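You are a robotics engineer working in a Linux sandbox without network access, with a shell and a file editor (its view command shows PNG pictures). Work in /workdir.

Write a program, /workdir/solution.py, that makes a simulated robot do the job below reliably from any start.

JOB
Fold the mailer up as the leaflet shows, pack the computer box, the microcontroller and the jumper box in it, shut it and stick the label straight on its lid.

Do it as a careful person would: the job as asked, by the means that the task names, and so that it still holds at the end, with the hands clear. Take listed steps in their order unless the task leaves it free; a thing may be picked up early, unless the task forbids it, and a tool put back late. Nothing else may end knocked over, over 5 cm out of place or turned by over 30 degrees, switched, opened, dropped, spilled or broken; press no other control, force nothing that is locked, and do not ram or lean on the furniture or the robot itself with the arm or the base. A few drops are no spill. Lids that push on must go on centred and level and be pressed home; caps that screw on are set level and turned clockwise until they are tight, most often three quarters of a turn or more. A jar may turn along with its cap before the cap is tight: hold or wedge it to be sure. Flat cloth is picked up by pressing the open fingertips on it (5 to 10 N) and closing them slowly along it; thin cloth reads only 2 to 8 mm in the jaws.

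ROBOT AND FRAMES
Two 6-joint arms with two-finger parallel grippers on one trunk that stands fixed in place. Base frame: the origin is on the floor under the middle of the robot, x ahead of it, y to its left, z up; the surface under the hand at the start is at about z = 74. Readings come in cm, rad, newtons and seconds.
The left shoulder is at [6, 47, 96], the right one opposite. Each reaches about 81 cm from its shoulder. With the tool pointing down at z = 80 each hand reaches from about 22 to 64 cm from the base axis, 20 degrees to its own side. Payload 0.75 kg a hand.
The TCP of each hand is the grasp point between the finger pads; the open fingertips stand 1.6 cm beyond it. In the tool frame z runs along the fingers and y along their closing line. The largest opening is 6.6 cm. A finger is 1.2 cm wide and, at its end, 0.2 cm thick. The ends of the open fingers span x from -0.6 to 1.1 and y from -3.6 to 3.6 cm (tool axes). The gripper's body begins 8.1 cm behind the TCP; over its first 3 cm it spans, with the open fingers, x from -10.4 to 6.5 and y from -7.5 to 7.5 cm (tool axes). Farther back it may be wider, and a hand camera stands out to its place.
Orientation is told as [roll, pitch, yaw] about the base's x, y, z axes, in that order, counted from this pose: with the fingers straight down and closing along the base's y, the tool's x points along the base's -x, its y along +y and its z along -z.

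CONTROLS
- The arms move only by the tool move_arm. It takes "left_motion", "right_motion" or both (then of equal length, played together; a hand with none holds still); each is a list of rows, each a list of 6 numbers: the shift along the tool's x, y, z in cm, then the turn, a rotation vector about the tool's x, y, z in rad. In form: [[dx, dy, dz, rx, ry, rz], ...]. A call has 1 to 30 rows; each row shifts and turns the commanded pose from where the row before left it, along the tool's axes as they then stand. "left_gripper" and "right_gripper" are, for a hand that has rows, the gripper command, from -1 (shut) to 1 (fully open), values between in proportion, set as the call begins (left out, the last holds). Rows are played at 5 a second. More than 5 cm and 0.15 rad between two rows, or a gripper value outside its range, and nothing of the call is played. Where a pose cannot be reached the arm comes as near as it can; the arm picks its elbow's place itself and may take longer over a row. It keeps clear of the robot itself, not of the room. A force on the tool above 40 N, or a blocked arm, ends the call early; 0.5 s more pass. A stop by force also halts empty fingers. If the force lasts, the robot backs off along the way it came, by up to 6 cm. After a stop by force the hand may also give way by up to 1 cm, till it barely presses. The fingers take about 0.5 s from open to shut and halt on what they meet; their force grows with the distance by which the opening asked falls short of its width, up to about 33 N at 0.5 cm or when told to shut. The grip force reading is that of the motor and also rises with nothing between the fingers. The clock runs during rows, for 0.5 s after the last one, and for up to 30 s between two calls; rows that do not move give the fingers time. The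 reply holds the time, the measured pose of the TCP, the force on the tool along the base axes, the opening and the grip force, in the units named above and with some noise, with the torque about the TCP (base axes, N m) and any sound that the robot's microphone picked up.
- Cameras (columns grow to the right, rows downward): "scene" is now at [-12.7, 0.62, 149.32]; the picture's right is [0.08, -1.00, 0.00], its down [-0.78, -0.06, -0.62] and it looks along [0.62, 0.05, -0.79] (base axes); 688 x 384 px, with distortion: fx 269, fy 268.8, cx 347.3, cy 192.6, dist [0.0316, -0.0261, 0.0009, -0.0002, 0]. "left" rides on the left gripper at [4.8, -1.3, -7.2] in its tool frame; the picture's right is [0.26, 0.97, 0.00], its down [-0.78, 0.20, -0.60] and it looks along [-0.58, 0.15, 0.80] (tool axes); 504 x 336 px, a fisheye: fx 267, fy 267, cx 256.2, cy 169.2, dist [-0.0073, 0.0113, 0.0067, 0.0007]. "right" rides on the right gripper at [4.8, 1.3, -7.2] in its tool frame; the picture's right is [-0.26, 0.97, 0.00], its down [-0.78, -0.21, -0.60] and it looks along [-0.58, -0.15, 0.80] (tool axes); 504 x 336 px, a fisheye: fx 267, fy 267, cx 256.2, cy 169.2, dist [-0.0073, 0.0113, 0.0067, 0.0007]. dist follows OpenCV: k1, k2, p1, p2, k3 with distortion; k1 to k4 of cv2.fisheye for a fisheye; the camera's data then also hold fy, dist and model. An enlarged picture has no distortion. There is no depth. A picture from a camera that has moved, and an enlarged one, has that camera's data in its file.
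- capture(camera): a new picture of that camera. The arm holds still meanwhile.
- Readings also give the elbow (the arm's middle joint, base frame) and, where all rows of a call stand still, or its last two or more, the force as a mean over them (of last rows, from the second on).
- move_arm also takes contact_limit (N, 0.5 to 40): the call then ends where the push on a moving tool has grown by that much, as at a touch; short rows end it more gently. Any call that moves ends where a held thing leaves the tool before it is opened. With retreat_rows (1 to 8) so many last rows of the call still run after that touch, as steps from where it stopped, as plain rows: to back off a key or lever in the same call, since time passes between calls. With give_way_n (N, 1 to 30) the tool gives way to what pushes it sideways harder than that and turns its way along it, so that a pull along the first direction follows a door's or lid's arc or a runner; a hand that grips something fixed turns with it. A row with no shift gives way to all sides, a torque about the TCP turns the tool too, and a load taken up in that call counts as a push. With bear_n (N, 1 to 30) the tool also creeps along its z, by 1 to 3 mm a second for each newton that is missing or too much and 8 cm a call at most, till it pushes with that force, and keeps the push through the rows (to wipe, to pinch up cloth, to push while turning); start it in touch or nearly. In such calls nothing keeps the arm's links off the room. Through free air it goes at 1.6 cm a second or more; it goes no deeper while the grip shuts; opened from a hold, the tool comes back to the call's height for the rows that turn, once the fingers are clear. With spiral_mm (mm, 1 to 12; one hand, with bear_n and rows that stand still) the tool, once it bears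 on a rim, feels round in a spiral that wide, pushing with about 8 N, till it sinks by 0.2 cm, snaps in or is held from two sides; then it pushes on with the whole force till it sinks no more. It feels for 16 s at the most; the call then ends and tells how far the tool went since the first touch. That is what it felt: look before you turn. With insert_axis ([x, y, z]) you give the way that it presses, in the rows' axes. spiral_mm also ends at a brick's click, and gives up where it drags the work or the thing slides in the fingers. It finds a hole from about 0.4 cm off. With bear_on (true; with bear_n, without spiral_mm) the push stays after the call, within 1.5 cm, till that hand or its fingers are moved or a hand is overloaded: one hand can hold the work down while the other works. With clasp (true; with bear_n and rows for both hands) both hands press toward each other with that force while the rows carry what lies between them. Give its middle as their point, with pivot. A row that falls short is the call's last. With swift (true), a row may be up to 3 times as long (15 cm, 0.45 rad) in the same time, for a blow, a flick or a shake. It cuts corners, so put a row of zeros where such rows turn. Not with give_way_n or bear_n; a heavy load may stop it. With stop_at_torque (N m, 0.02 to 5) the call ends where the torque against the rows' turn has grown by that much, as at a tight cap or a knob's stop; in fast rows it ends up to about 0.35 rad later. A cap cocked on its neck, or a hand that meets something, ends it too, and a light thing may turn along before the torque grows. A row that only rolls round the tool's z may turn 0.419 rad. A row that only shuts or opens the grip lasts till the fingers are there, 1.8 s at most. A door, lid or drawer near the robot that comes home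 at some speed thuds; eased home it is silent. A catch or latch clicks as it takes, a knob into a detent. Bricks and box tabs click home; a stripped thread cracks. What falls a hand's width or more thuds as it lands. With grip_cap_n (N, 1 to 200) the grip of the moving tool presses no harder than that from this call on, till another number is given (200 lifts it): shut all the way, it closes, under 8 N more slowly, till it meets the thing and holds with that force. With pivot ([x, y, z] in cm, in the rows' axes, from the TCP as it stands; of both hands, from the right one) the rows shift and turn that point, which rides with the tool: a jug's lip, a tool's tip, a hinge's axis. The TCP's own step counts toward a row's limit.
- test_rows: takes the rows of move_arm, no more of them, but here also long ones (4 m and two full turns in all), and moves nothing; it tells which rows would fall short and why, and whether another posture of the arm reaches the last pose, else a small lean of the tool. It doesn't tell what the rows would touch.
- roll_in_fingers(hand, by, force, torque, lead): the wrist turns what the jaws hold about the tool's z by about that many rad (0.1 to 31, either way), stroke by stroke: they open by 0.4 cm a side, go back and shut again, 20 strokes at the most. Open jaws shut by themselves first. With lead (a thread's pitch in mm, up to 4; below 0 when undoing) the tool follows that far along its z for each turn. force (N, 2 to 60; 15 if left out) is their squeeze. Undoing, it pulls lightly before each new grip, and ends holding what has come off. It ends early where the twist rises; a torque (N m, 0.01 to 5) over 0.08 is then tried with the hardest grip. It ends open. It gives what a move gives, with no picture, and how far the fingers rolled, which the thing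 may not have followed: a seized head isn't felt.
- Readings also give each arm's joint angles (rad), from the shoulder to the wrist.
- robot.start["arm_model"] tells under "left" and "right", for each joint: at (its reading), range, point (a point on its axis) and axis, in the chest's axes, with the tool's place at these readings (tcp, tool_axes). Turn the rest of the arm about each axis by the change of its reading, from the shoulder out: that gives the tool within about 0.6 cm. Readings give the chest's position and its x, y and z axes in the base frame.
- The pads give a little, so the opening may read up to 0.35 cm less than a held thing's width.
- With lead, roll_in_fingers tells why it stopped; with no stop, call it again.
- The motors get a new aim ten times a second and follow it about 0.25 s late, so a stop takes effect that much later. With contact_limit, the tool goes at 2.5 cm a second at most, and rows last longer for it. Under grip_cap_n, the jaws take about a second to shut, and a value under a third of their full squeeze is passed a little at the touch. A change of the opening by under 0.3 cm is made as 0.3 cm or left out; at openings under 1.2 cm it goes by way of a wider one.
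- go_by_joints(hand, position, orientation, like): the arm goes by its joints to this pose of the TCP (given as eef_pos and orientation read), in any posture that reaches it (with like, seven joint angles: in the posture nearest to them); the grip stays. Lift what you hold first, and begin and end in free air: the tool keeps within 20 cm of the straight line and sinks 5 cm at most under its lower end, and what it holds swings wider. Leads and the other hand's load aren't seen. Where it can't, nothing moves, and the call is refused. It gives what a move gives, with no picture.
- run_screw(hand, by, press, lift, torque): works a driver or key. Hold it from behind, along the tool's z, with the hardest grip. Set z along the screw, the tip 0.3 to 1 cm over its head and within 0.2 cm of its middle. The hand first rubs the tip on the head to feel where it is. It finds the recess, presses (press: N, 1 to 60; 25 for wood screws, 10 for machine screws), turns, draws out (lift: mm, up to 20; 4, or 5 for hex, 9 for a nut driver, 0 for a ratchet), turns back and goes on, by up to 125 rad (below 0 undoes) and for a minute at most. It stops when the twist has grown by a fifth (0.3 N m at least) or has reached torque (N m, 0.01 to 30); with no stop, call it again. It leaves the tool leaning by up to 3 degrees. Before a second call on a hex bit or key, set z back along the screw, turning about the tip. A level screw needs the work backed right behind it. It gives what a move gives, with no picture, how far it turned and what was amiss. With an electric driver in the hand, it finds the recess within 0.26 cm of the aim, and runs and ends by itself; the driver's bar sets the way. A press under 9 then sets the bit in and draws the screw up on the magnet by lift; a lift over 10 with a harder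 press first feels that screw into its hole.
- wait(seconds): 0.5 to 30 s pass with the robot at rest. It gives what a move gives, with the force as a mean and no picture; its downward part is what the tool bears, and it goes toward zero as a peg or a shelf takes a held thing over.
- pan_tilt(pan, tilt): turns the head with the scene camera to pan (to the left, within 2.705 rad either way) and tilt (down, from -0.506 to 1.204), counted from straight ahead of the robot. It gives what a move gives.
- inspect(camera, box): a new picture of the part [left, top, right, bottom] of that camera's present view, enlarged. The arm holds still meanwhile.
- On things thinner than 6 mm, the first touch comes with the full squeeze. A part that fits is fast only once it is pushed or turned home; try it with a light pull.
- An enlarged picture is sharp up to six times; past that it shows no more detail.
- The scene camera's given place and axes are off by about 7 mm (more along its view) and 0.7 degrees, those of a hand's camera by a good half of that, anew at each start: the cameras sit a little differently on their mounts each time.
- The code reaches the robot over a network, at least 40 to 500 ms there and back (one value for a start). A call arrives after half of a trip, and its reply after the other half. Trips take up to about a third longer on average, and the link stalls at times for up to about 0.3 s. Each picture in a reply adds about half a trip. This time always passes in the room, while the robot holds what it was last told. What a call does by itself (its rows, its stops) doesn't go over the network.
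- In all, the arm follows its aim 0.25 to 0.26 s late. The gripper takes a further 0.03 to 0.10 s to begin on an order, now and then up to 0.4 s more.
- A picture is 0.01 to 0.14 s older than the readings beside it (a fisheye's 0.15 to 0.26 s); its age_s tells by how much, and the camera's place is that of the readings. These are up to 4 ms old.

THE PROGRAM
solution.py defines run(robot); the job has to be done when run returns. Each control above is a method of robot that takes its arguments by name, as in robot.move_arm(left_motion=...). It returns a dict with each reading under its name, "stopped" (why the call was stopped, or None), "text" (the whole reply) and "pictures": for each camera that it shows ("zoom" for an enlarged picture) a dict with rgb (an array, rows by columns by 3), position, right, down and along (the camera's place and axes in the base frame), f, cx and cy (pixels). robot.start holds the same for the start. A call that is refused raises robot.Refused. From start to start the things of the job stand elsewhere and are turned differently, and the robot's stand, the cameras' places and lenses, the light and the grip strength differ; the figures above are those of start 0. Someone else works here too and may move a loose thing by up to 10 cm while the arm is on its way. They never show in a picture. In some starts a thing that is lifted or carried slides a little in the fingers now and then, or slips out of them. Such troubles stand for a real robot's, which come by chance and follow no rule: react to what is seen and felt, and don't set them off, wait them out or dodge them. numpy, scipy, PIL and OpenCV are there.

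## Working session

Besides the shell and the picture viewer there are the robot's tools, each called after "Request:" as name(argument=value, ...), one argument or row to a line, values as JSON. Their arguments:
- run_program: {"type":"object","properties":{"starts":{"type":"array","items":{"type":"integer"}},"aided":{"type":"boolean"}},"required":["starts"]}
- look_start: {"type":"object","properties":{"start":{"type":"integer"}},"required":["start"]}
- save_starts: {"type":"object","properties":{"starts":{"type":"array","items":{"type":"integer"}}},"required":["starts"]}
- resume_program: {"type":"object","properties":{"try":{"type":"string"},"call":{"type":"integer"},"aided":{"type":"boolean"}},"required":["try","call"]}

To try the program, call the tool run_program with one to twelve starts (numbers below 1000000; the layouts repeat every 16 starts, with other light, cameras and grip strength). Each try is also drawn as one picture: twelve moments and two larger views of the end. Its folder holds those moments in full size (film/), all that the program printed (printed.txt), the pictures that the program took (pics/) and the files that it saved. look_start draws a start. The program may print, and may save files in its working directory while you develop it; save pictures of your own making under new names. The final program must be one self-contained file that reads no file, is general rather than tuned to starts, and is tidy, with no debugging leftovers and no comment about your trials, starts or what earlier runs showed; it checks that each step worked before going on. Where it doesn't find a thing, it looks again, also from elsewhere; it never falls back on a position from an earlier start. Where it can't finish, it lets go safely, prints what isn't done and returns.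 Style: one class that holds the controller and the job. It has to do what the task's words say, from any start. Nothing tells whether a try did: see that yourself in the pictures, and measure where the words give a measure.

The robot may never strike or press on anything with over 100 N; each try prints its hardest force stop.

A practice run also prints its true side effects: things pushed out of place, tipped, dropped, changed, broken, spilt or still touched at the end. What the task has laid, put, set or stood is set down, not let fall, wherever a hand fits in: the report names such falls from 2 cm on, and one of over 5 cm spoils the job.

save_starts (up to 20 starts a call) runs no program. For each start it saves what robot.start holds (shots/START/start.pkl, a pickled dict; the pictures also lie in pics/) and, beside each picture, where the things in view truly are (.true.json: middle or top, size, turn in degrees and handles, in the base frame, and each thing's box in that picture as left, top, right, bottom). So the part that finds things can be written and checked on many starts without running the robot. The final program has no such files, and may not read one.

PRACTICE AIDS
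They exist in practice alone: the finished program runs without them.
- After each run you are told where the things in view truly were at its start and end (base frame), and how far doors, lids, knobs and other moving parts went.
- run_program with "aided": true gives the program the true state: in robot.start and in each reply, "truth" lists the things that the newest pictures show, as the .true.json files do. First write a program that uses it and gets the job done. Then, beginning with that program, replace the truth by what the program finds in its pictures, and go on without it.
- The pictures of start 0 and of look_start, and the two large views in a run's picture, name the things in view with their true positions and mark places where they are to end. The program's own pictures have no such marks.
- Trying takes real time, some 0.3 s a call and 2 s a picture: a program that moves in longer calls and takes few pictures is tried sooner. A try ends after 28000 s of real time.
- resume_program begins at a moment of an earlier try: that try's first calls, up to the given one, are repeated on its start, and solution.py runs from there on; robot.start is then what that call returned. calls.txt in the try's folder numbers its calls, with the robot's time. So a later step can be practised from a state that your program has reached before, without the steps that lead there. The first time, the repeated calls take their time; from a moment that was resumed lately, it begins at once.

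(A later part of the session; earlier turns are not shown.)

```bash
cd /workdir; cat src/b_arm.py src/b_room.py
```

```text
    # ---- arms ----

    def call(self, control, **arguments):
        reply = getattr(self.robot, control)(**arguments)
        self.reading.update(reply)
        self.clicks += sum(line.count('click') for line in reply.get('text', '').splitlines() if line.startswith('heard'))
        return reply

    def read_chain(self, h):
        model, chest = self.reading['arm_model'][NAME[h]], vec(*self.reading['chest position'])
        u, _, w = np.linalg.svd(np.array(model['tool_axes']).T)
        return dict(at=np.array(model['at'])[JOINTS], range=np.array(model['range'])[JOINTS], tcp=model['tcp'] + chest,
                    point=np.array(model['point'])[JOINTS] + chest, axis=[unit(model['axis'][j]) for j in JOINTS], R=u @ w)

    def forward(self, h, q):
        """TCP, tool axes, joint places and joint axes at these joint angles."""
        chain, R, t, places, axes = self.chain[h], np.eye(3), np.zeros(3), np.empty((6, 3)), np.empty((6, 3))
        for j in range(6):
            places[j], axes[j] = R @ chain['point'][j] + t, R @ chain['axis'][j]
            R = R @ rot(chain['axis'][j] * (q[j] - chain['at'][j]))
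            t = places[j] - R @ chain['point'][j]
        return R @ chain['tcp'] + t, R @ chain['R'], places, axes

    def inverse(self, h, p, R, q):
        """The joint angles near q that bring the tool to a pose, or None."""
        low, high = (self.chain[h]['range'] + self.offset[h][:, None] + [0.04, -0.04]).T
        for _ in range(60):
            here, axes_here, places, axes = self.forward(h, q)
            miss = np.r_[p - here, 20 * rotvec(R @ axes_here.T)]
            if miss @ miss < 1e-4:
                break
            J = np.r_[np.cross(axes, here - places).T, 20 * axes.T]
            step = np.linalg.solve(J.T @ J + 0.3 * np.eye(6), J.T @ miss)
            q = np.clip(q + step * min(1, 0.4 / np.abs(step).max()), low, high)
        return q if miss @ miss < 0.01 else None

    def posture(self, h, p, R, bend=1):
        """Joint angles for a pose, with the wrist bent the usual way (1) or the other (-1), or None."""
        chain = self.chain[h]
        wrist = p - 20 * R[:, 2] - chain['point'][1]
        if np.linalg.norm(wrist) > 59.5:
            return None
        q = vec(np.arctan2(-h * wrist[1], wrist[0]), 0.4, 1.6, 0, 1, 0)
        for _ in range(6):
            _, _, places, axes = self.forward(h, q)
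            J = np.cross(axes[:3], places[4] - places[:3]).T
            q[:3] += np.clip(np.linalg.solve(J.T @ J + np.eye(3), J.T @ (p - 20 * R[:, 2] - places[4])), -0.5, 0.5)
        _, _, places, axes = self.forward(h, q)
        forearm = unit(places[4] - places[3])
        hinge = bend * np.cross(forearm, R[:, 2])
        q[3] = np.arctan2(np.cross(axes[4], hinge) @ axes[3], axes[4] @ hinge)
        q[4] = bend * np.arccos(np.clip(forearm @ R[:, 2], -1, 1))
        _, now, _, axes = self.forward(h, q)
        q[5] = rotvec(R @ now.T) @ axes[5]
        return self.inverse(h, p, R, q)

    def joints(self, h):
        return np.array(self.reading[NAME[h] + '_joint angles'])[JOINTS] + self.offset[h]

    def pose(self, h):
        return self.forward(h, self.joints(h))[:2]

    def force(self, h):
        return vec(*self.reading[NAME[h] + '_contact_force'])

    def width(self, h):
        return self.reading[NAME[h] + '_grip_width']

    def resync(self, h):
        """Take the measured pose as the commanded one, as the robot does after a stop."""
        turn = Rotation.from_euler('xyz', self.reading[NAME[h] + '_orientation']).as_matrix()
        self.command[h] = vec(*self.reading[NAME[h] + '_eef_pos']), turn @ DOWN
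        self.goal[h] = self.joints(h), np.zeros(3)

    def anchor(self, h):
        """With the hand at rest in free air, work back from where it is to what it has been commanded."""
        self.goal[h] = self.joints(h), np.zeros(3)
        self.command[h] = self.order(h, *self.goal[h])

    def order(self, h, q, push):
        """The pose to command so that the soft joints come to rest at q while the tool pushes with a force."""
        p, _, places, axes = self.forward(h, q)
        weight = np.zeros(6)
        for mass, middle, count in ((0.8, (places[1] + places[2]) / 2, 2), (0.85, (places[2] + places[4]) / 2, 3),
                                    (0.95, (places[4] + p) / 2, 6)):
            weight[:count] += mass * 0.0981 * (np.cross(middle - places[:count], [0, 0, -1]) * axes[:count]).sum(1)
        sag = weight * vec(0, 2.45, 2.55, 2.5, 12, 0)
        friction = vec(5.5, 0, 0, 3.3, 3, 5.5) + np.abs(weight) * vec(0, 1.68, 2.25, 0, 0, 0)
        load = np.cross(axes, p - places) @ push / 100
        return self.forward(h, q - self.offset[h] + (friction * self.play[h] - sag) / 1000 + load / STIFFNESS)[:2]

    @staticmethod
    def spot(point, R, push=(0, 0, 0), by=TIP):
        """A waypoint that brings the tool's point `by` to a point and pushes with a force."""
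        return point - R @ by, R, vec(*push), by

    def way(self, point, R, push=(0, 0, 0), by=TIP):
        """The same with point, axes and push in the mailer's frame."""
        turn = about('z', self.place[2])
        return self.spot(self.to_world(point), turn @ R, turn @ vec(*push), by)

    def goal_way(self, h, shift=0):
        """A waypoint where a hand was last sent, or beside that."""
        p, R, _, _ = self.forward(h, self.goal[h][0])
        return p + shift, R, np.zeros(3), TIP

    def to_world(self, points, place=None):
        x, y, yaw = self.place if place is None else place
        return np.asarray(points, float) @ about('z', yaw).T + (x, y, TABLE)

    def to_mailer(self, points):
        return (np.asarray(points, float) - (*self.place[:2], TABLE)) @ about('z', self.place[2])

    def tip(self, h, by=TIP):
        p, R = self.pose(h)
        return self.to_mailer(p + R @ by)

    def move(self, ways, speed=12, turn=0.6, rest=0, **options):
        """Lead the hands through their waypoints on straight lines; the hands keep step with each other."""
        ways = {h: w if isinstance(w, list) else [w] for h, w in ways.items()}
        paths = {h: [self.goal[h]] for h in ways}
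        for i in range(max(map(len, ways.values()))):
            legs = {}
            for h, w in ways.items():
                (p, R, _, _), (goal, axes, push, by) = self.forward(h, paths[h][-1][0]), w[min(i, len(w) - 1)]
                legs[h] = p + R @ by, goal + axes @ by, R, rotvec(R.T @ axes), paths[h][-1][1], push, by
            count = max(max(np.linalg.norm(b - a) / speed, np.linalg.norm(swing) / turn, np.linalg.norm(g - f) / 25)
                        for a, b, _, swing, f, g, _ in legs.values())
            count = max(1, int(np.ceil(5 * count - 0.05)))
            for h, (a, b, R, swing, f, g, by) in legs.items():
                for t in np.arange(1, count + 1) / count:
                    axes = R @ rot(swing * t)
                    q = self.inverse(h, a + (b - a) * t - axes @ by, axes, paths[h][-1][0])
                    if q is None:
                        raise Setback(f'the {NAME[h]} hand cannot reach {(a + (b - a) * t).round(1)}')
                    paths[h].append((q, f + (g - f) * t))
        return self.run_paths({h: path[1:] + path[-1:] * rest for h, path in paths.items()}, **options)

    def swing(self, targets, rest=0, **options):
        """Bring the hands through lists of joint angles in free air, every joint at an even pace."""
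        paths = {h: [self.goal[h][0]] for h in targets}
        for stage in zip(*targets.values()):
            count = 1
            for h, q in zip(targets, stage):
                poses = [self.forward(h, a) for a in np.linspace(paths[h][-1], q, 9)]
                count = max(count, np.abs(q - paths[h][-1]).max() / 0.2)
                for (p, R, _, _), (p2, R2, _, _) in zip(poses, poses[1:]):
                    count = max(count, 8 * np.linalg.norm(p2 - p) / 4.2, 8 * np.linalg.norm(rotvec(R.T @ R2)) / 0.14)
            for h, q in zip(targets, stage):
                paths[h] += list(np.linspace(paths[h][-1], q, int(np.ceil(count)) + 1)[1:])
        return self.run_paths({h: [(q, np.zeros(3)) for q in path[1:] + path[-1:] * rest] for h, path in paths.items()}, **options)

    def past_straight_wrist(self, h, ways):
        """Joint angles for waypoints that may lead close by the wrist's straight position, where its roll would whip round.

        There the wrist bends right through to the other side; the fingertip keeps to its way and the axes give a little."""
        start, plain = self.goal[h][0], [self.posture(h, p, R) for p, R, _, _ in ways]
        last = self.posture(h, *ways[-1][:2], -1)
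        if all(q is not None for q in plain):
            wrist = np.array([start] + plain)[:, 3:5]
            if last is None or wrist[:, 1].min() > 0.24 and np.abs(np.diff(wrist[:, 0])).max() < 1:
                return plain
        if last is None:
            raise Setback(f'the {NAME[h]} hand cannot reach {ways[-1][0].round(1)}')
        found = []
        for (p, R, _, by), guess in zip(ways, np.linspace(start, last, len(ways) + 1)[1:]):
            def misses(q):
                here, axes, _, _ = self.forward(h, q)
                return np.r_[here + axes @ by - p - R @ by, rotvec(R.T @ axes), 0.35 * (q[3] - guess[3])]

            found.append(least_squares(misses, guess, max_nfev=12).x)
        return found

    def glide(self, h, q, push, rows=3, rest=0, **options):
        """Go to joint angles and a push at an even pace."""
        (start, before), rows = self.goal[h], max(rows, int(np.abs(q - self.goal[h][0]).max() / 0.12) + 1)
        steps = [(start + (q - start) * t, before + (push - before) * t) for t in np.arange(1, rows + 1) / rows]
        return self.run_paths({h: steps + steps[-1:] * rest}, **options)

    def lean_on(self, pushes):
        """Let hands that touch something stay where they are and push with these forces (in the mailer's frame)."""
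        turn = about('z', self.place[2])
        return self.run_paths({h: [(self.joints(h), self.goal[h][1] * (1 - t) + t * turn @ push) for t in (0.35, 0.7, 1, 1)]
                               for h, push in pushes.items()})

    def run_paths(self, paths, grip=None, carrying=False, **options):
        """Play lists of (joint angles, push) as rows. Returns whether they ran to their end."""
        for first in range(0, len(next(iter(paths.values()))), 30):
            arguments = {NAME[h] + '_gripper': float(np.clip(width / 3.3 - 1, -1, 1)) for h, width in (grip or {}).items()}
            for h, path in paths.items():
                rows, (p, R) = [], self.command[h]
                for q, push in path[first:first + 30]:
                    self.play[h] = np.clip(self.play[h] + (q - self.goal[h][0]) / 0.002, -1, 1)
                    self.goal[h] = q, push
                    target, axes = self.order(h, q, push)
                    shift, swing = R.T @ (target - p), rotvec(R.T @ axes)
                    shift *= min(1, 4.9 / (np.linalg.norm(shift) + 1e-9))
                    swing *= min(1, 0.148 / (np.linalg.norm(swing) + 1e-9))
                    rows.append([*map(float, shift), *map(float, swing)])
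                    p, R = p + R @ shift, R @ rot(swing)
                arguments[NAME[h] + '_motion'], self.command[h] = rows, (p, R)
            reply = self.call('move_arm', **arguments, **options)
            if reply['stopped']:
                holds = {h: self.goal[h] for h in NAME if h not in paths}
                for h in NAME:
                    self.resync(h)
                if carrying or 'left the tool' not in reply['stopped']:
                    return False
                done = first + int(re.search(r'row (\d+)', reply['stopped']).group(1)) - 1
                paths = {h: path[done:] for h, path in paths.items()}
                count = len(next(iter(paths.values())))
                return self.run_paths({**paths, **{h: [goal] * count for h, goal in holds.items()}}, grip, **options)
            if 'out of reach' in reply['text']:
                for h in paths:
                    self.anchor(h)
                return False
        return True

    def jump(self, h, p, R, bend=1):
        """Go by the robot's own joint motion, which can flip the wrist and makes the commanded pose exactly known."""
        q = self.posture(h, p, R, bend)
        if q is None:
            raise Setback(f'the {NAME[h]} hand cannot reach {p.round(1)}')
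        p, R = self.forward(h, q - self.offset[h])[:2]
        self.call('go_by_joints', hand=NAME[h], position=p.tolist(), like=np.insert(q - self.offset[h], 2, 0).tolist(),
                  orientation=Rotation.from_matrix(R @ DOWN).as_euler('xyz').tolist())
        self.resync(h)
        self.command[h] = p, R

    # ---- keeping clear ----

    @staticmethod
    def hand_points(width):
        """Points that fill the hand, in its own frame."""
        parts = [np.mgrid[tuple(slice(a, b, (int((b - a) / 2) + 2) * 1j) for a, b in zip(*part))].reshape(3, -1).T
                 for part in HAND_PARTS]
        for z in np.linspace(1.6, -7.7, 9):
            t = min(1, (1.6 - z) / 6.9)
            parts.append([(x, side * (width / 2 + y), z) for x in (-0.15 - 2.65 * t, 0.4, 0.9 + 1.9 * t)
                          for y in (0.45 * t, 0.25 + 2.75 * t) for side in (1, -1)])
        return np.concatenate(parts)

    def solids(self, h, mailer=True):
        """What a hand has to keep clear of, as blocks: their middles, axes and half sizes."""
        def block(low, high, origin=0, axes=np.eye(3)):
            return origin + axes @ np.add(low, high) / 2, axes, np.subtract(high, low) / 2

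        blocks = [block(*DECK), block((19, -99, 60), (99, 99, TABLE))]
        for name, (x, y, z, yaw) in self.things.items():
            size = vec(*SIZES[name])
            blocks.append(block(size * [-0.5, -0.5, 0], size * [0.5, 0.5, 1], vec(x, y, z), about('z', yaw)))
        blocks += [block((28, -150, TABLE), (60, self.strip[0] - inset, TABLE + height)) for inset, height in MAT_LOAD]
        blocks.append(block((25, self.strip[1], TABLE), (53, 150, TABLE + 2)))
        if mailer:
            for panel, (_, _, _, corners) in PANELS.items():
                origin, *units = self.to_world(folded(panel, np.r_[[[0, 0, 0]], np.eye(3)], self.angles))
                blocks.append(block((*np.min(corners, 0), 0), (*np.max(corners, 0), CARD), origin, (units - origin).T))
            p, R, places, _ = self.forward(-h, self.goal[-h][0])
            reach = self.width(-h) / 2
            fingers = [((-2.8, -reach - 3, -7.7), (2.8, reach + 3, -3)), ((-1.6, -reach - 1.6, -3), (1.6, reach + 1.6, 1.6))]
            blocks += [block(*part, p, R) for part in HAND_PARTS + fingers]
            blocks += [block([-3] * 3, [3] * 3, point) for point in np.linspace(places[2], places[4], 6)]
        return [np.array(column) for column in zip(*blocks)]

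    def gaps(self, h, q, points, solids):
        """The distance of the hand and forearm from each block."""
        p, R, places, _ = self.forward(h, q)
        middles, axes, halves = solids
        world = np.r_[points @ R.T + p, np.linspace(places[2], places[4], 8)]
        out = np.abs((world - middles[:, None]) @ axes) - halves[:, None]
        distance = np.linalg.norm(np.maximum(out, 0), axis=2) + np.minimum(out.max(2), 0)
        distance[:, -8:] -= 3.5
        return distance.min(1)

    def clearance(self, h, ways, width=0, mailer=False):
        """How far the hand, but for its fingertips, keeps from everything at these waypoints; -inf if one is out of reach."""
        postures = [self.posture(h, p, R) for p, R, _, _ in ways]
        if any(q is None or abs(q[4]) < 0.15 for q in postures) or np.abs(np.diff(postures, axis=0)).max() > 2:
            return -np.inf
        solids, points = self.solids(h, mailer), self.hand_points(width)
        gaps = np.min([self.gaps(h, q, points[points[:, 2] < -1.5] if mailer else points, solids) for q in postures], axis=0)
        deck = [column[:1] for column in solids]
        gaps[0] = min(gaps[0], *(self.gaps(h, q - self.offset[h], points, deck)[0] for q in postures)) - 0.7
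        return np.delete(gaps, 1).min()

    def choose(self, h, options, width=0, margin=2.0, mailer=False):
        """Of several lists of waypoints, the index of the first that is in reach and clear, else of the clearest."""
        scores = []
        for ways in options:
            scores.append(self.clearance(h, ways, width, mailer))
            if scores[-1] >= margin:
                break
        if max(scores) == -np.inf:
            raise Setback(f'the {NAME[h]} hand cannot reach {options[0][0][0].round(1)}')
        return int(np.argmax(scores))

    def route(self, h, target, points):
        """Joint angles to pass on a clear way to the target."""
        solids, start = self.solids(h), self.goal[h][0]
        needed = np.minimum(np.minimum(self.gaps(h, start, points, solids), self.gaps(h, target, points, solids)), 2.7) - 0.3

        def slack(a, b):
            count = 3 + int(np.abs(b - a).max() / 0.07)
            return min((self.gaps(h, q, points, solids) - needed).min() for q in np.linspace(a, b, count))

        def detours(q):
            p, R, _, _ = self.forward(h, q)
            shifts = [vec(0, 0, 6), -7 * R[:, 2], vec(0, 7 * h, 7), vec(0, 0, 13), vec(0, 13 * h, 5), vec(-3, 14 * h, 14)]
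            found = [self.inverse(h, p + shift, R, q) for shift in shifts]
            return [(q, 9)] + [(a, slack(q, a)) for a in found if a is not None]

        best = slack(start, target), [target]
        if best[0] < 0:
            pairs = [(i + j, a, b, min(s, t)) for i, (a, s) in enumerate(detours(start)) for j, (b, t) in enumerate(detours(target))]
            for _, a, b, ends in sorted(pairs, key=lambda pair: pair[0])[1:]:
                if ends > best[0] and best[0] < 0:
                    stops = [q for q in (a, b) if q is not start and q is not target]
                    best = max(best, (min(ends, slack(a, b)), stops + [target]), key=lambda found: found[0])
        return best[1]

    def travel(self, h, way, grip=None, bend=1, load=None):
        """Take a hand through free air to a waypoint, round whatever stands between."""
        target = self.posture(h, *way[:2], bend)
        if target is None:
            raise Setback(f'the {NAME[h]} hand cannot reach {way[0].round(1)}')
        points = self.hand_points(max(self.width(h), grip or 0))
        if load is not None:
            points = np.r_[points, load]
        if not self.swing({h: self.route(h, target, points)}, rest=1, grip=None if grip is None else {h: grip},
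                          carrying=load is not None) and load is None:
            self.jump(h, self.pose(h)[0] + 3 * UP, self.pose(h)[1], bend)
            self.swing({h: self.route(h, target, points)}, rest=1)
        (p, R), (p2, R2, _, _) = self.pose(h), self.forward(h, target)
        miss = np.linalg.norm(p - p2) + 5 * np.linalg.norm(rotvec(R.T @ R2))
        if miss > 3 and load is None:
            raise Setback(f'the {NAME[h]} hand did not get to {way[0].round(1)}')
        if miss > 0.45:
            self.anchor(h)
            self.swing({h: [target]}, rest=1)

    def park(self, h, out=30):
        """Take a hand out of the scene camera's view of the mailer."""
        p = vec(32, self.place[1] / 2 + out * h, TABLE + 19)
        off = self.pose(h)[0] - p
        if np.hypot(off[0], off[2]) > 3 or off[1] * h < -3:
            self.travel(h, (p, lean(-90 * h, 10, -90 * h)))

    def pin(self, h, options, width=0, force=15, height=CARD, entry=(0, 0, 3.5)):
        """Hold the mailer down with the fingertips; options are pairs of a point and tool axes."""
        index = self.choose(h, [[self.way((*point, height + up), R) for up in (-2.5, 5)] for point, R in options], width)
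        point, R = options[index]
        spot = vec(*point, height + 0.5 * abs(R[2, 0]) + 0.25 * abs(R[2, 1]))
        for _ in range(3):
            self.travel(h, self.way(spot + entry, R), width)
            self.move({h: [self.way(spot + up * UP, R) for up in (entry[2] / 2, 1)]}, speed=9)
            self.move({h: self.way(spot, R, -4 * UP)}, speed=4, rest=1)
            touch = self.tip(h)[2]
            self.lean_on({h: -force * UP})
            if touch - self.tip(h)[2] > 0.3:
                self.lean_on({h: -force * UP})
            if not self.reading['stopped'] and abs(self.tip(h)[2] - spot[2]) < 1:
                return
            force *= 0.85
            self.unpin(h, entry)
        raise Setback('the mailer could not be held down')

    def unpin(self, h, away=(0, 0, 3.5)):
        """Take the weight off, lift the hand and go on till it has made this shift in the mailer's frame."""
        self.lean_on({h: 0 * UP})
        tip, R = self.tip(h), about('z', -self.place[2]) @ self.pose(h)[1]
        self.move({h: [self.way(tip + shift, R) for shift in (away[2] / 2 * UP, away)]}, speed=15)
```

```bash
cd /workdir; cat src/j_job.py src/h_shut.py dev.py exp.py
```

```text
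    # ---- the job ----

    def persist(self, step, *arguments, tries=3):
        """Do a step, and after a setback clear the hands and do it again."""
        for attempt in range(tries):
            try:
                return step(*arguments)
            except (Setback, self.robot.Refused) as trouble:
                print(f'setback: {trouble}')
                if attempt == tries - 1:
                    raise
                self.clear_hands()

    def clear_hands(self):
        """Let go of whatever the hands pinch or press on and take them away."""
        for h in NAME:
            try:
                self.lean_on({h: 0 * UP})
                self.move({h: self.goal_way(h)}, rest=2, grip={h: min(6.6, self.width(h) + 1.2)}, grip_cap_n=200)
                if self.tip(h)[2] < 15:
                    self.move({h: self.goal_way(h, 3 * UP - 4 * self.pose(h)[1][:, 2])})
            except (Setback, self.robot.Refused):
                self.resync(h)
            try:
                self.park(h)
            except (Setback, self.robot.Refused):
                self.jump(h, vec(30, 30 * h, 100), DOWN)

    def survey(self):
        self.calibrate()
        for name in ITEMS + ['label']:
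            self.find(name)
        self.find_strip()
        self.choose_work_place()

    def move_aside(self, name):
        if name not in self.things or self.parking_spot(name) is not None:
            self.find(name)
            spot = self.parking_spot(name)
            if spot is not None:
                self.carry(name, spot, height=2.8)
                self.find(name)

    def stand_wall(self, end):
        ear, wall = ('ear', end, LEFT), ('wall', end)
        for lifted in (end, -end):
            if not self.angles.get(('wall', lifted)) and self.angles.get(('ear', lifted, LEFT), 0) < 9:
                self.settle()
                self.table[lifted] = self.lift_ear(lifted)
        self.settle({ear: (0, 40)})
        if not self.angles.get(wall) and not self.raise_wall(end, self.table[end]):
            self.angles[ear] = 0
            raise Setback('the fingers missed an ear')
        self.settle({wall: (0, 100), ear: (-30, 30)}, slack=9)
        if self.angles[wall] < 60:
            self.angles.update({wall: 0, ear: 0})
            raise Setback('an end wall did not stay up')

    def turn_ears_in(self, h):
        ears = [('ear', end, h) for end in (BACK, FRONT)]
        doubtful = {('wall', BACK): (60, 95), ears[0]: (-45, 100), ears[1]: (0, 0)}
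        self.settle(doubtful)
        for _ in range(3):
            self.hold_floor(-h, brace=not self.is_locked(-h))
            if self.angles[ears[0]] < 28:
                self.draw_ear(h)
            for ear in ears:
                if self.angles[ear] < 77:
                    self.fold_ear(h, ear[1])
            self.unpin(-h, OVER_RIM)
            self.settle(doubtful, slack=1.5)
            if min(self.angles[ear] for ear in ears) >= 77:
                return
        raise Setback('the ears did not stay in')

    def stand_side(self, h):
        doubtful = {('outer', h): (0, 60), ('inner', h): (0, 60)}
        self.settle(doubtful, slack=1.5)
        if self.angles['outer', h] < 20:
            self.hold_floor(-h)
            self.raise_side(h)
            self.unpin(-h, OVER_RIM)
            self.settle(doubtful, slack=9)
        if self.angles['outer', h] < 20:
            raise Setback('a side panel did not come up')

    def lock_side(self, h):
        self.settle(slack=9)
        self.hold_floor(-h)
        for top in (99, 103, 107):
            leaning = [end for end in (FRONT, BACK) if self.angles['wall', end] < 82]
            for end in leaning:
                self.right_wall(h, end, top)
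            if leaning:
                self.park(h)
                self.locate({('wall', BACK): (60, 95)})
        if not self.roll_side(h):
            raise Setback('the tabs of a side did not click into their slots')
        self.seat_side(h)
        self.park(h)
        self.unpin(-h, OVER_RIM)

    def pack(self, name):
        self.settle(slack=1.5)
        if name in self.things or not self.is_packed(name):
            self.find(name)
            x, y, z, side = SLOTS[name]
            self.carry(name, vec(*self.to_world((x, y, z)), self.place[2]), side)
            self.settle(slack=9)
            if not self.is_packed(name):
                raise Setback(f'the {name} is not in the mailer')
        self.packed.add(name)

    def turn_wing_in(self, h):
        self.settle({('wing', h): (-30, 100)}, slack=1.5)
        self.hold_goods(-h)
        self.fold_wing(h)
        self.park(h)
        self.unpin(-h, (-1, 0, 7))
        self.settle({('wing', h): (0, 100)}, slack=9)
        if self.angles['wing', h] < 75:
            raise Setback('a wing did not stay in')

    def shut(self):
        self.settle(slack=1.5)
        self.hold_wall(RIGHT)
        self.locate()
        if self.angles.get('tuck', 0) < 20:
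            self.crease_tuck()
        self.shut_lid()
        self.settle({'lid': (20, 92), 'tuck': (20, 95)}, slack=9)
        if self.angles['lid'] < 82 or self.angles['tuck'] < 70:
            raise Setback('the lid did not stay shut')

    def stick_label(self):
        self.settle(slack=2.5)
        self.find('label')
        self.peel_label()
        self.locate()
        self.lay_label()
        self.settle(slack=9)

    def steps(self):
        """The job's steps in order: what each achieves, the method and its arguments."""
        return [('finding the things', self.survey),
                *[(f'moving the {name} out of the way', self.move_aside, name) for name in ITEMS[::-1]],
                ('standing the back wall up', self.stand_wall, BACK), ('standing the front wall up', self.stand_wall, FRONT),
                *[(f'{what} on the {NAME[h]}', step, h) for h in NAME for what, step in (
                    ('folding the ears in', self.turn_ears_in), ('raising the side', self.stand_side), ('locking the side', self.lock_side))],
                *[(f'packing the {name}', self.pack, name) for name in ITEMS],
                *[(f'folding the {NAME[h]} wing', self.turn_wing_in, h) for h in NAME],
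                ('shutting the lid', self.shut), ('sticking the label on', self.stick_label)]

    def run(self):
        steps = self.steps()
        for index, (_, step, *arguments) in enumerate(steps):
            try:
                self.persist(step, *arguments)
            except (Setback, self.robot.Refused):
                self.clear_hands()
                print('Not done:', '; '.join(what for what, *_ in steps[index:]))
                return
        print('The job is done.' if self.label_is_on() else 'Not done: the label does not show straight on the lid.')

    # ---- shutting ----

    def hold_goods(self, h):
        """Hold the packed mailer down through the box that lies on top."""
        x, y, z, _ = SLOTS['jumper box']
        options = [((x - 1.6, y + 0.6 * h), about('x', -h * out) @ lean(0, 10, 180)) for out in (0, 10, 20, 28)]
        self.pin(h, options, 0, 16, z + SIZES['jumper box'][2], (-1, 0, 6.5))

    def hold_wall(self, h):
        """Hold the mailer down by the top of a side wall, from outside the lid's way."""
        self.pin(h, [((-1.5, 8.3 * h), lean(-90 * h, tilt, -90 * h)) for tilt in (56, 48)], 0, 14, RIM)

    def crease_tuck(self):
        """Take the tuck from the side and bend it over, no farther than it has to go later: its spring holds the lid."""
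        def at(angle, inset=0):
            point = folded('tuck', (27.2, 5.4 + inset, CARD / 2), {**self.angles, 'tuck': angle})
            return self.way(point, about('y', -angle) @ lean(-90, 62, 180), by=vec(0.35, 0, 1.5))

        self.travel(LEFT, at(0, 5), 4)
        self.move({LEFT: at(0)}, speed=7)
        self.move({LEFT: at(0)}, rest=4, grip={LEFT: 0}, grip_cap_n=25)
        if self.width(LEFT) < 0.08:
            self.move({LEFT: [at(0), at(0), at(0, 6)]}, grip={LEFT: 4}, grip_cap_n=200)
            raise Setback('the tuck is not in the hand')
        self.move({LEFT: [at(angle) for angle in np.linspace(0, 100, 9)]}, rest=2)
        self.move({LEFT: [at(angle) for angle in (85, 68, 50)]})
        self.move({LEFT: at(50)}, rest=1, grip={LEFT: 2.5}, grip_cap_n=200)
        self.move({LEFT: at(50, 6)}, speed=10)
        self.angles['tuck'] = 48

    def fold_wing(self, h):
        """Push a wing in, so far that it springs back to square."""
        panel = 'wing', h
        first = min(self.angles.get(panel, 0), 30)

        def at(angle, force=1, gap=0.2, reach=4.0):
            def point(gap, angle):
                return folded(panel, (16.6, (7.64 + reach) * h, -gap), {**self.angles, panel: angle})

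            lead = angle + np.interp(angle, [90, 140], [0, 22])
            push = force * np.interp(angle, [0, 20, 60, 125, 158], [0, 2, 2.5, 3, 6]) * (point(0, lead) - point(1, lead))
            return self.way(point(gap, angle), lean(-90 * h, np.interp(angle, [0, 100], [45, 68]), -90 * h), push, vec(-0.15, 0, 1.6))

        self.travel(h, at(first, 0, 3, 9), 0)
        self.move({h: at(first, 0, 3)})
        self.move({h: [at(angle) for angle in np.linspace(first, 158, 12)]}, speed=6, rest=1)
        self.call('wait', seconds=10)
        self.move({h: [at(angle, 0) for angle in (125, 100, 80)] + [at(80, 0, 4)]}, speed=10)
        self.angles[panel] = 90

    def shut_lid(self):
        """With one finger on the tuck and one on the lid, lead the tuck in behind the front wall, then press the lid down."""
        def face(panel, x, lid, tuck):
            angles = {**self.angles, 'lid': lid, 'tuck': tuck}
            point, deeper = (folded(panel, (x, 0, z), angles) for z in (0, 1))
            return point, deeper - point

        def axes(lid, tilt):
            return about('x', np.interp(lid, [0, 62], [-42, -12])) @ lean(0, tilt, 90)

        def on_tuck(lid, tuck, tilt, width, along=4.0, gap=0):
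            point, inward = face('tuck', 23 + along, lid, tuck)
            push = (tuck - 50) / 19 * inward + np.interp(lid, [12, 30], [0, 1.8]) * face('lid', 20, lid, tuck)[1]
            return self.way(point - gap * inward, axes(lid, tilt), push, vec(0.7, -width / 2 - 0.05, 1.6))

        def on_lid(lid, tilt, along, force=2, gap=0):
            point, inward = face('lid', 11.97 + along, lid, 90)
            return self.way(point - gap * inward, axes(lid, tilt), force * inward, vec(0.7, 2.45, 1.6))

        self.travel(LEFT, on_tuck(0, 50, -7, 6, gap=3), 6)
        self.move({LEFT: on_tuck(0, 50, -7, 6, gap=1)})
        self.move({LEFT: [on_tuck(*step, 6) for step in ((0, 55, -8), (5, 75, -12), (12, 95, -10))]}, speed=4)
        self.move({LEFT: on_tuck(14, 97, -8, 4.7)}, grip={LEFT: 4.7}, speed=2, rest=1)
        self.move({LEFT: [on_tuck(*step, 4.7) for step in ((20, 100, -3), (30, 104, 5), (48, 110, 17))]}, speed=4)
        self.move({LEFT: [on_tuck(*step, 4.7) for step in ((55, 112, 22), (62, 113, 26))]}, speed=3)
        self.move({LEFT: on_tuck(71, 110, 26, 4.7, 3.8)}, speed=3)
        self.move({LEFT: [on_lid(74, 18, 8.2), on_lid(77, 10, 9.3)]}, speed=3)
        self.unpin(RIGHT, (0, -5, 3))
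        self.move({LEFT: [on_lid(84, 8, 9.3), on_lid(90, 8, 9.3, 4), on_lid(92, 8, 9.3, 7)]}, speed=3, rest=1)
        self.call('wait', seconds=20)
        self.move({LEFT: [on_lid(90, 8, 9.3, 0), on_lid(90, 8, 9.3, 0, 5)]}, speed=6)
        self.angles.update({'lid': 90, 'tuck': 90})

import pickle, json, builtins, sys, traceback, time
np.set_printoptions(precision=2, suppress=True, linewidth=200)
_LOG=open('log.txt','a')
TELL=('draw_ear','fold_ear','raise_side','right_wall','roll_side','fold_wing','crease_tuck','shut_lid')
def print(*a,end='\n'):
    _LOG.write(' '.join(str(x) for x in a)+end); _LOG.flush()
class Dev(MailerJob):
    watch=()
    def __init__(s,robot,state=None):
        s.n=0; s.T={}; s.x={}
        if state is None: super().__init__(robot)
        else:
            s.angles={}; s.things={}; s.clicks=0; s.packed=set()
            s.__dict__.update(state); s.robot=robot; s.reading={**state['reading'],**robot.start}
        s.take(s.reading)
    def take(s,o):
        t=o.get('truth')
        if t:
            for a in (t['things'] if isinstance(t,dict) else t): s.T[a['name']]=dict(a,n=s.n)
    def call(s,control,**k):
        if s.n>=s.x.get('limit',9999): s.mark('limit'); raise KeyboardInterrupt
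        o=super().call(control,**k); s.n+=1; s.take(o)
        if control in('move_arm','wait'):
            odd=[l for l in o['text'].split('\n') if not l.startswith(('time_s','left_','right_','chest','head','left joints allow','right joints allow','truth','stops so far'))]
            if odd and control=='move_arm': print('   NOTE',s.n,s.where(),[l[:170] for l in odd])
        return o
    def where(s):
        f=sys._getframe(); out=[]
        while f:
            if f.f_code.co_name not in('where','call','move','run_paths','swing','run','<module>','lean_on') and f.f_locals.get('self') is s: out.append(f'{f.f_code.co_name}:{f.f_lineno}')
            f=f.f_back
        return '<'.join(out[:2])
    def move(s,ways,*a,**k):
        r=super().move(ways,*a,**k); w=s.where()
        if w.split(':')[0] in s.watch:
            for h,x in ways.items(): s.peek(w.split('<')[0],h,(x[-1] if isinstance(x,list) else x)[3])
        return r
    def glide(s,h,*a,**k):
        r=super().glide(h,*a,**k)
        if 'roll_side' in s.watch: s.peek('roll_glide',h,TIP)
        return r
    def peek(s,w,h,by):
        s.scene_view(s.to_world(np.array((3,0,9))+np.array([(23,23,0),(-23,-23,0),(23,-23,0),(-23,23,0)])*[0.55,1,1])); tp,ta=s.true_state()
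        keys=[('outer',h),('top',h),('inner',h)] if w.startswith('roll') else ['lid','tuck',('wing',1),('wing',-1)] if w[:4] in('shut','crea','pres') else []
        p,R=s.pose(h); f=lambda v:' '.join(f'{x:.1f}' for x in v)
        print(f'   w[{s.n}] {w} {NAME[h][0]} tip {f(s.tip(h,by))} d {f(p-s.forward(h,s.goal[h][0])[0])} F {" ".join(f"{x:.0f}" for x in s.force(h))} w{s.width(h)} |',*[round(ta[k]) if k in ta else '?' for k in keys],'| M',tp is not None and f(tp+s.gauge-s.place))
    def mark(s,tag=''):
        d={k:v for k,v in s.__dict__.items() if k not in('robot','watch')}
        d['reading']={k:v for k,v in s.reading.items() if k not in('pictures','truth')}
        if d['scene']: d['scene']={k:(np.zeros_like(v) if k=='rgb' else v) for k,v in d['scene'].items() if k!='maps'}|{'maps':{}}
        pickle.dump(d,open(f'state_{s.n}.pkl','wb')); print(f'== mark {s.n} {tag} t={s.reading["time_s"]}')
    def show(s,tag='',hands=(1,-1),by=TIP):
        t=f'[{s.n}] {tag}'
        for h in hands:
            p,R=s.pose(h); t+=f' | {NAME[h][0]} tip{s.tip(h,by).round(1)} d{(p-s.forward(h,s.goal[h][0])[0]).round(1)} F{s.force(h).round(0)} w{s.width(h)}'
        print(t)
    def tell(s,tag=''):
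        m=s.T.get('mailer')
        if m: print(f'      {tag} M',m['centre'][:2],(m['yaw']+270)%360-180,m.get('tilt') or '',{k[7:].replace('left ','L').replace('right ','R').replace(' wall',''):round(v['now']) for k,v in s.T.items() if 'now' in v and v['n']>=s.n and abs(v['now']-s.x.get(k,0))>1.4})
        s.x.update({k:v['now'] for k,v in s.T.items() if 'now' in v and abs(v['now']-s.x.get(k,0))>1.4})
    def look(s,p=(3,0,3),r=20,tag=''):
        v=s.scene_view(s.to_world(np.array(p)+np.array([(r,r,0),(-r,-r,0),(r,-r,0),(-r,r,0)])*[0.55,1,1])); s.tell(tag); return v
    def true_place(s,tag=''):
        s.look((3,0,3),22,tag); m=s.T['mailer']; s.place=vec(*m['centre'][:2],(m['yaw']+270)%360-180)
    def true_things(s):
        for k in ITEMS+['label']:
            a=s.T[k]; s.things[k]=vec(*a['centre'][:2],a['foot_top_z'][0],a['yaw'])
        x,y,z,yaw=s.things['label']; yaw=yaw%180-90; s.things['feeder']=vec(x+6*cosd(yaw),y+6*sind(yaw),TABLE,yaw)
    # full-flow logging
    gauge=np.zeros(3)
    def true_state(s):
        ang={}
        for p in PANELS:
            if p=='base': continue
            if p=='lid': k='lid'
            elif p=='tuck': k='tuck flap'
            elif p[0]=='wall': k=('back' if p[1]==1 else 'front')+' wall'
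            elif p[0]=='ear': k=NAME[p[2]]+(' back' if p[1]==1 else ' front')+' ear'
            else: k=NAME[p[1]]+' '+dict(outer='outer wall',inner='inner wall',top='wall top',wing='lid wing')[p[0]]
            a=s.T.get('mailer '+k)
            if a and a['n']>=s.n: ang[p]=a['now']
        m=s.T.get('mailer')
        return (vec(*m['centre'][:2],(m['yaw']+270)%360-180) if m and m['n']>=s.n else None),ang
    @staticmethod
    def short(p): return p if isinstance(p,str) else p[0][:3]+''.join({1:'B',-1:'F'}[v] if (p[0] in('wall','ear') and i==0) else {1:'L',-1:'R'}[v] for i,v in enumerate(p[1:]))
    def keep(s,kind,**d):
        with open('seen.pkl','ab') as f: pickle.dump(dict(d,kind=kind,n=s.n,scene_error=s.scene_error,levels=s.card_levels,T={k:v for k,v in s.T.items() if v['n']>=s.n}),f)
    def fit_mailer(s,cam,doubtful):
        t0=time.process_time(); place,angles,share=super().fit_mailer(cam,doubtful); tp,ta=s.true_state()
        s.keep('mailer',place=s.place,angles=dict(s.angles),doubtful=doubtful,tp=tp,ta=ta)
        bad={s.short(p):(round(angles.get(p,0)),round(v)) for p,v in ta.items() if p in doubtful or abs(v-angles.get(p,0))>7}
        err=None if tp is None else (place-tp).round(1)
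        print(f'  [{s.n}] locate {place.round(1)} err {err} share {share:.2f}',' '.join(f'{k}:{a}/{b}' for k,(a,b) in bad.items()))
        if tp is not None:
            if (np.abs(err-s.gauge)>(0.6,0.6,2.5)).any() or share<0.55: print('     BAD place')
            for p in doubtful:
                if p in ta and abs(ta[p]-angles[p])>15: print('     BAD angle',s.short(p))
        return place,angles,share
    def fit_thing(s,cam,name,pose,*a):
        r=super().fit_thing(cam,name,pose,*a); t=s.T.get(name); t=t if t and t['n']>=s.n else None
        s.keep('thing',name=name,pose=pose,cam={k:v for k,v in cam.items() if k not in('rgb','maps')})
        err=None if r is None or not t else vec(*(r[:2]-t['centre'][:2]),(r[3]-t['yaw']+90)%180-90).round(1)
        print(f'  [{s.n}] {name} {"hand" if cam["fisheye"] else "scene"} {None if r is None else r[[0,1,3]].round(1)} err {err}')
        if t and (r is None or (np.abs(err-s.gauge)>(0.7,0.7,5)).any()): print('     BAD thing',t['centre'],t['yaw'],t['tilt'])
        return r
    def is_packed(s,name):
        r=super().is_packed(name); t=s.T.get(name); s.keep('packed',name=name,place=s.place)
        print(f'  [{s.n}] packed {name} {r}',t and t['n']>=s.n and (s.to_mailer(t['centre']).round(1),round(t['yaw']-s.place[2]),t['tilt'])); return r
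    def see_held_label(s):
        s.keep('held0',pose=s.pose(RIGHT)); r=super().see_held_label(); t=s.T.get('label'); s.keep('held',pose=s.pose(RIGHT))
        print(f'  [{s.n}] held label {r}',s.label_grip.round(2),t and (s.to_mailer(t['centre']).round(2),round(t['yaw']+90-s.place[2],1),t['tilt'],t['n'])); return r
    def solve_calibration(s,*a):
        r=super().solve_calibration(*a); m=s.T.get('mailer'); s.gauge=s.place-vec(*m['centre'][:2],(m['yaw']+270)%360-180) if m else np.zeros(3); print(f'  [{s.n}] calibration {r:.2f}',s.place.round(1),m and (m['centre'][:2],(m['yaw']+270)%360-180)); return r
    def choose_work_place(s):
        super().choose_work_place(); print('  strip',vec(*s.strip),'work',s.work_place.round(1))
    def clear_hands(s):
        e=sys.exc_info()[1]
        if e: print('     at',' < '.join(f'{f.name}:{f.lineno}' for f in traceback.extract_tb(e.__traceback__)[::-1][:4]))
        if s.T: s.look(tag='setback')
        super().clear_hands()
    def persist(s,step,*a,**k):
        s.mark(f'{step.__name__} {a} cpu={time.process_time():.0f}'); return super().persist(step,*a,tries=s.x.get('tries',3))
    def steps(s): return super().steps()[s.x.get('first',0):s.x.get('last',99)]
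    def go(s,first=0,last=99,calls=9999,tries=3):
        s.x.update(first=first,last=last,limit=s.n+calls,tries=tries)
        try: s.run(); s.mark('end')
        except KeyboardInterrupt: pass
for _n in('slide_mailer','tow_mailer','lift_ear','raise_wall','draw_ear','fold_ear','raise_side','right_wall','roll_side','seat_side','carry','fold_wing','crease_tuck','shut_lid','peel_label','lay_label'):
    def _f(s,*a,_n=_n,**k):
        n=s.n; r=getattr(MailerJob,_n)(s,*a,**k); print(f'  [{n}-{s.n}] {_n}',*[np.round(x,1) if not isinstance(x,str) else x for x in a],'' if r is None else f'-> {r*1:.2f}',end='')
        if _n in TELL: s.look((3,0,6),23)
        else: print()
        return r
    setattr(Dev,_n,_f)
def guarded(f):
    def run(robot):
        try: f(start(robot))
        except Exception: print(traceback.format_exc()[-900:])
    return run
@guarded
def run(c):
    c.watch=('roll_side','shut_lid')
    c.go(calls=700,tries=2)
```

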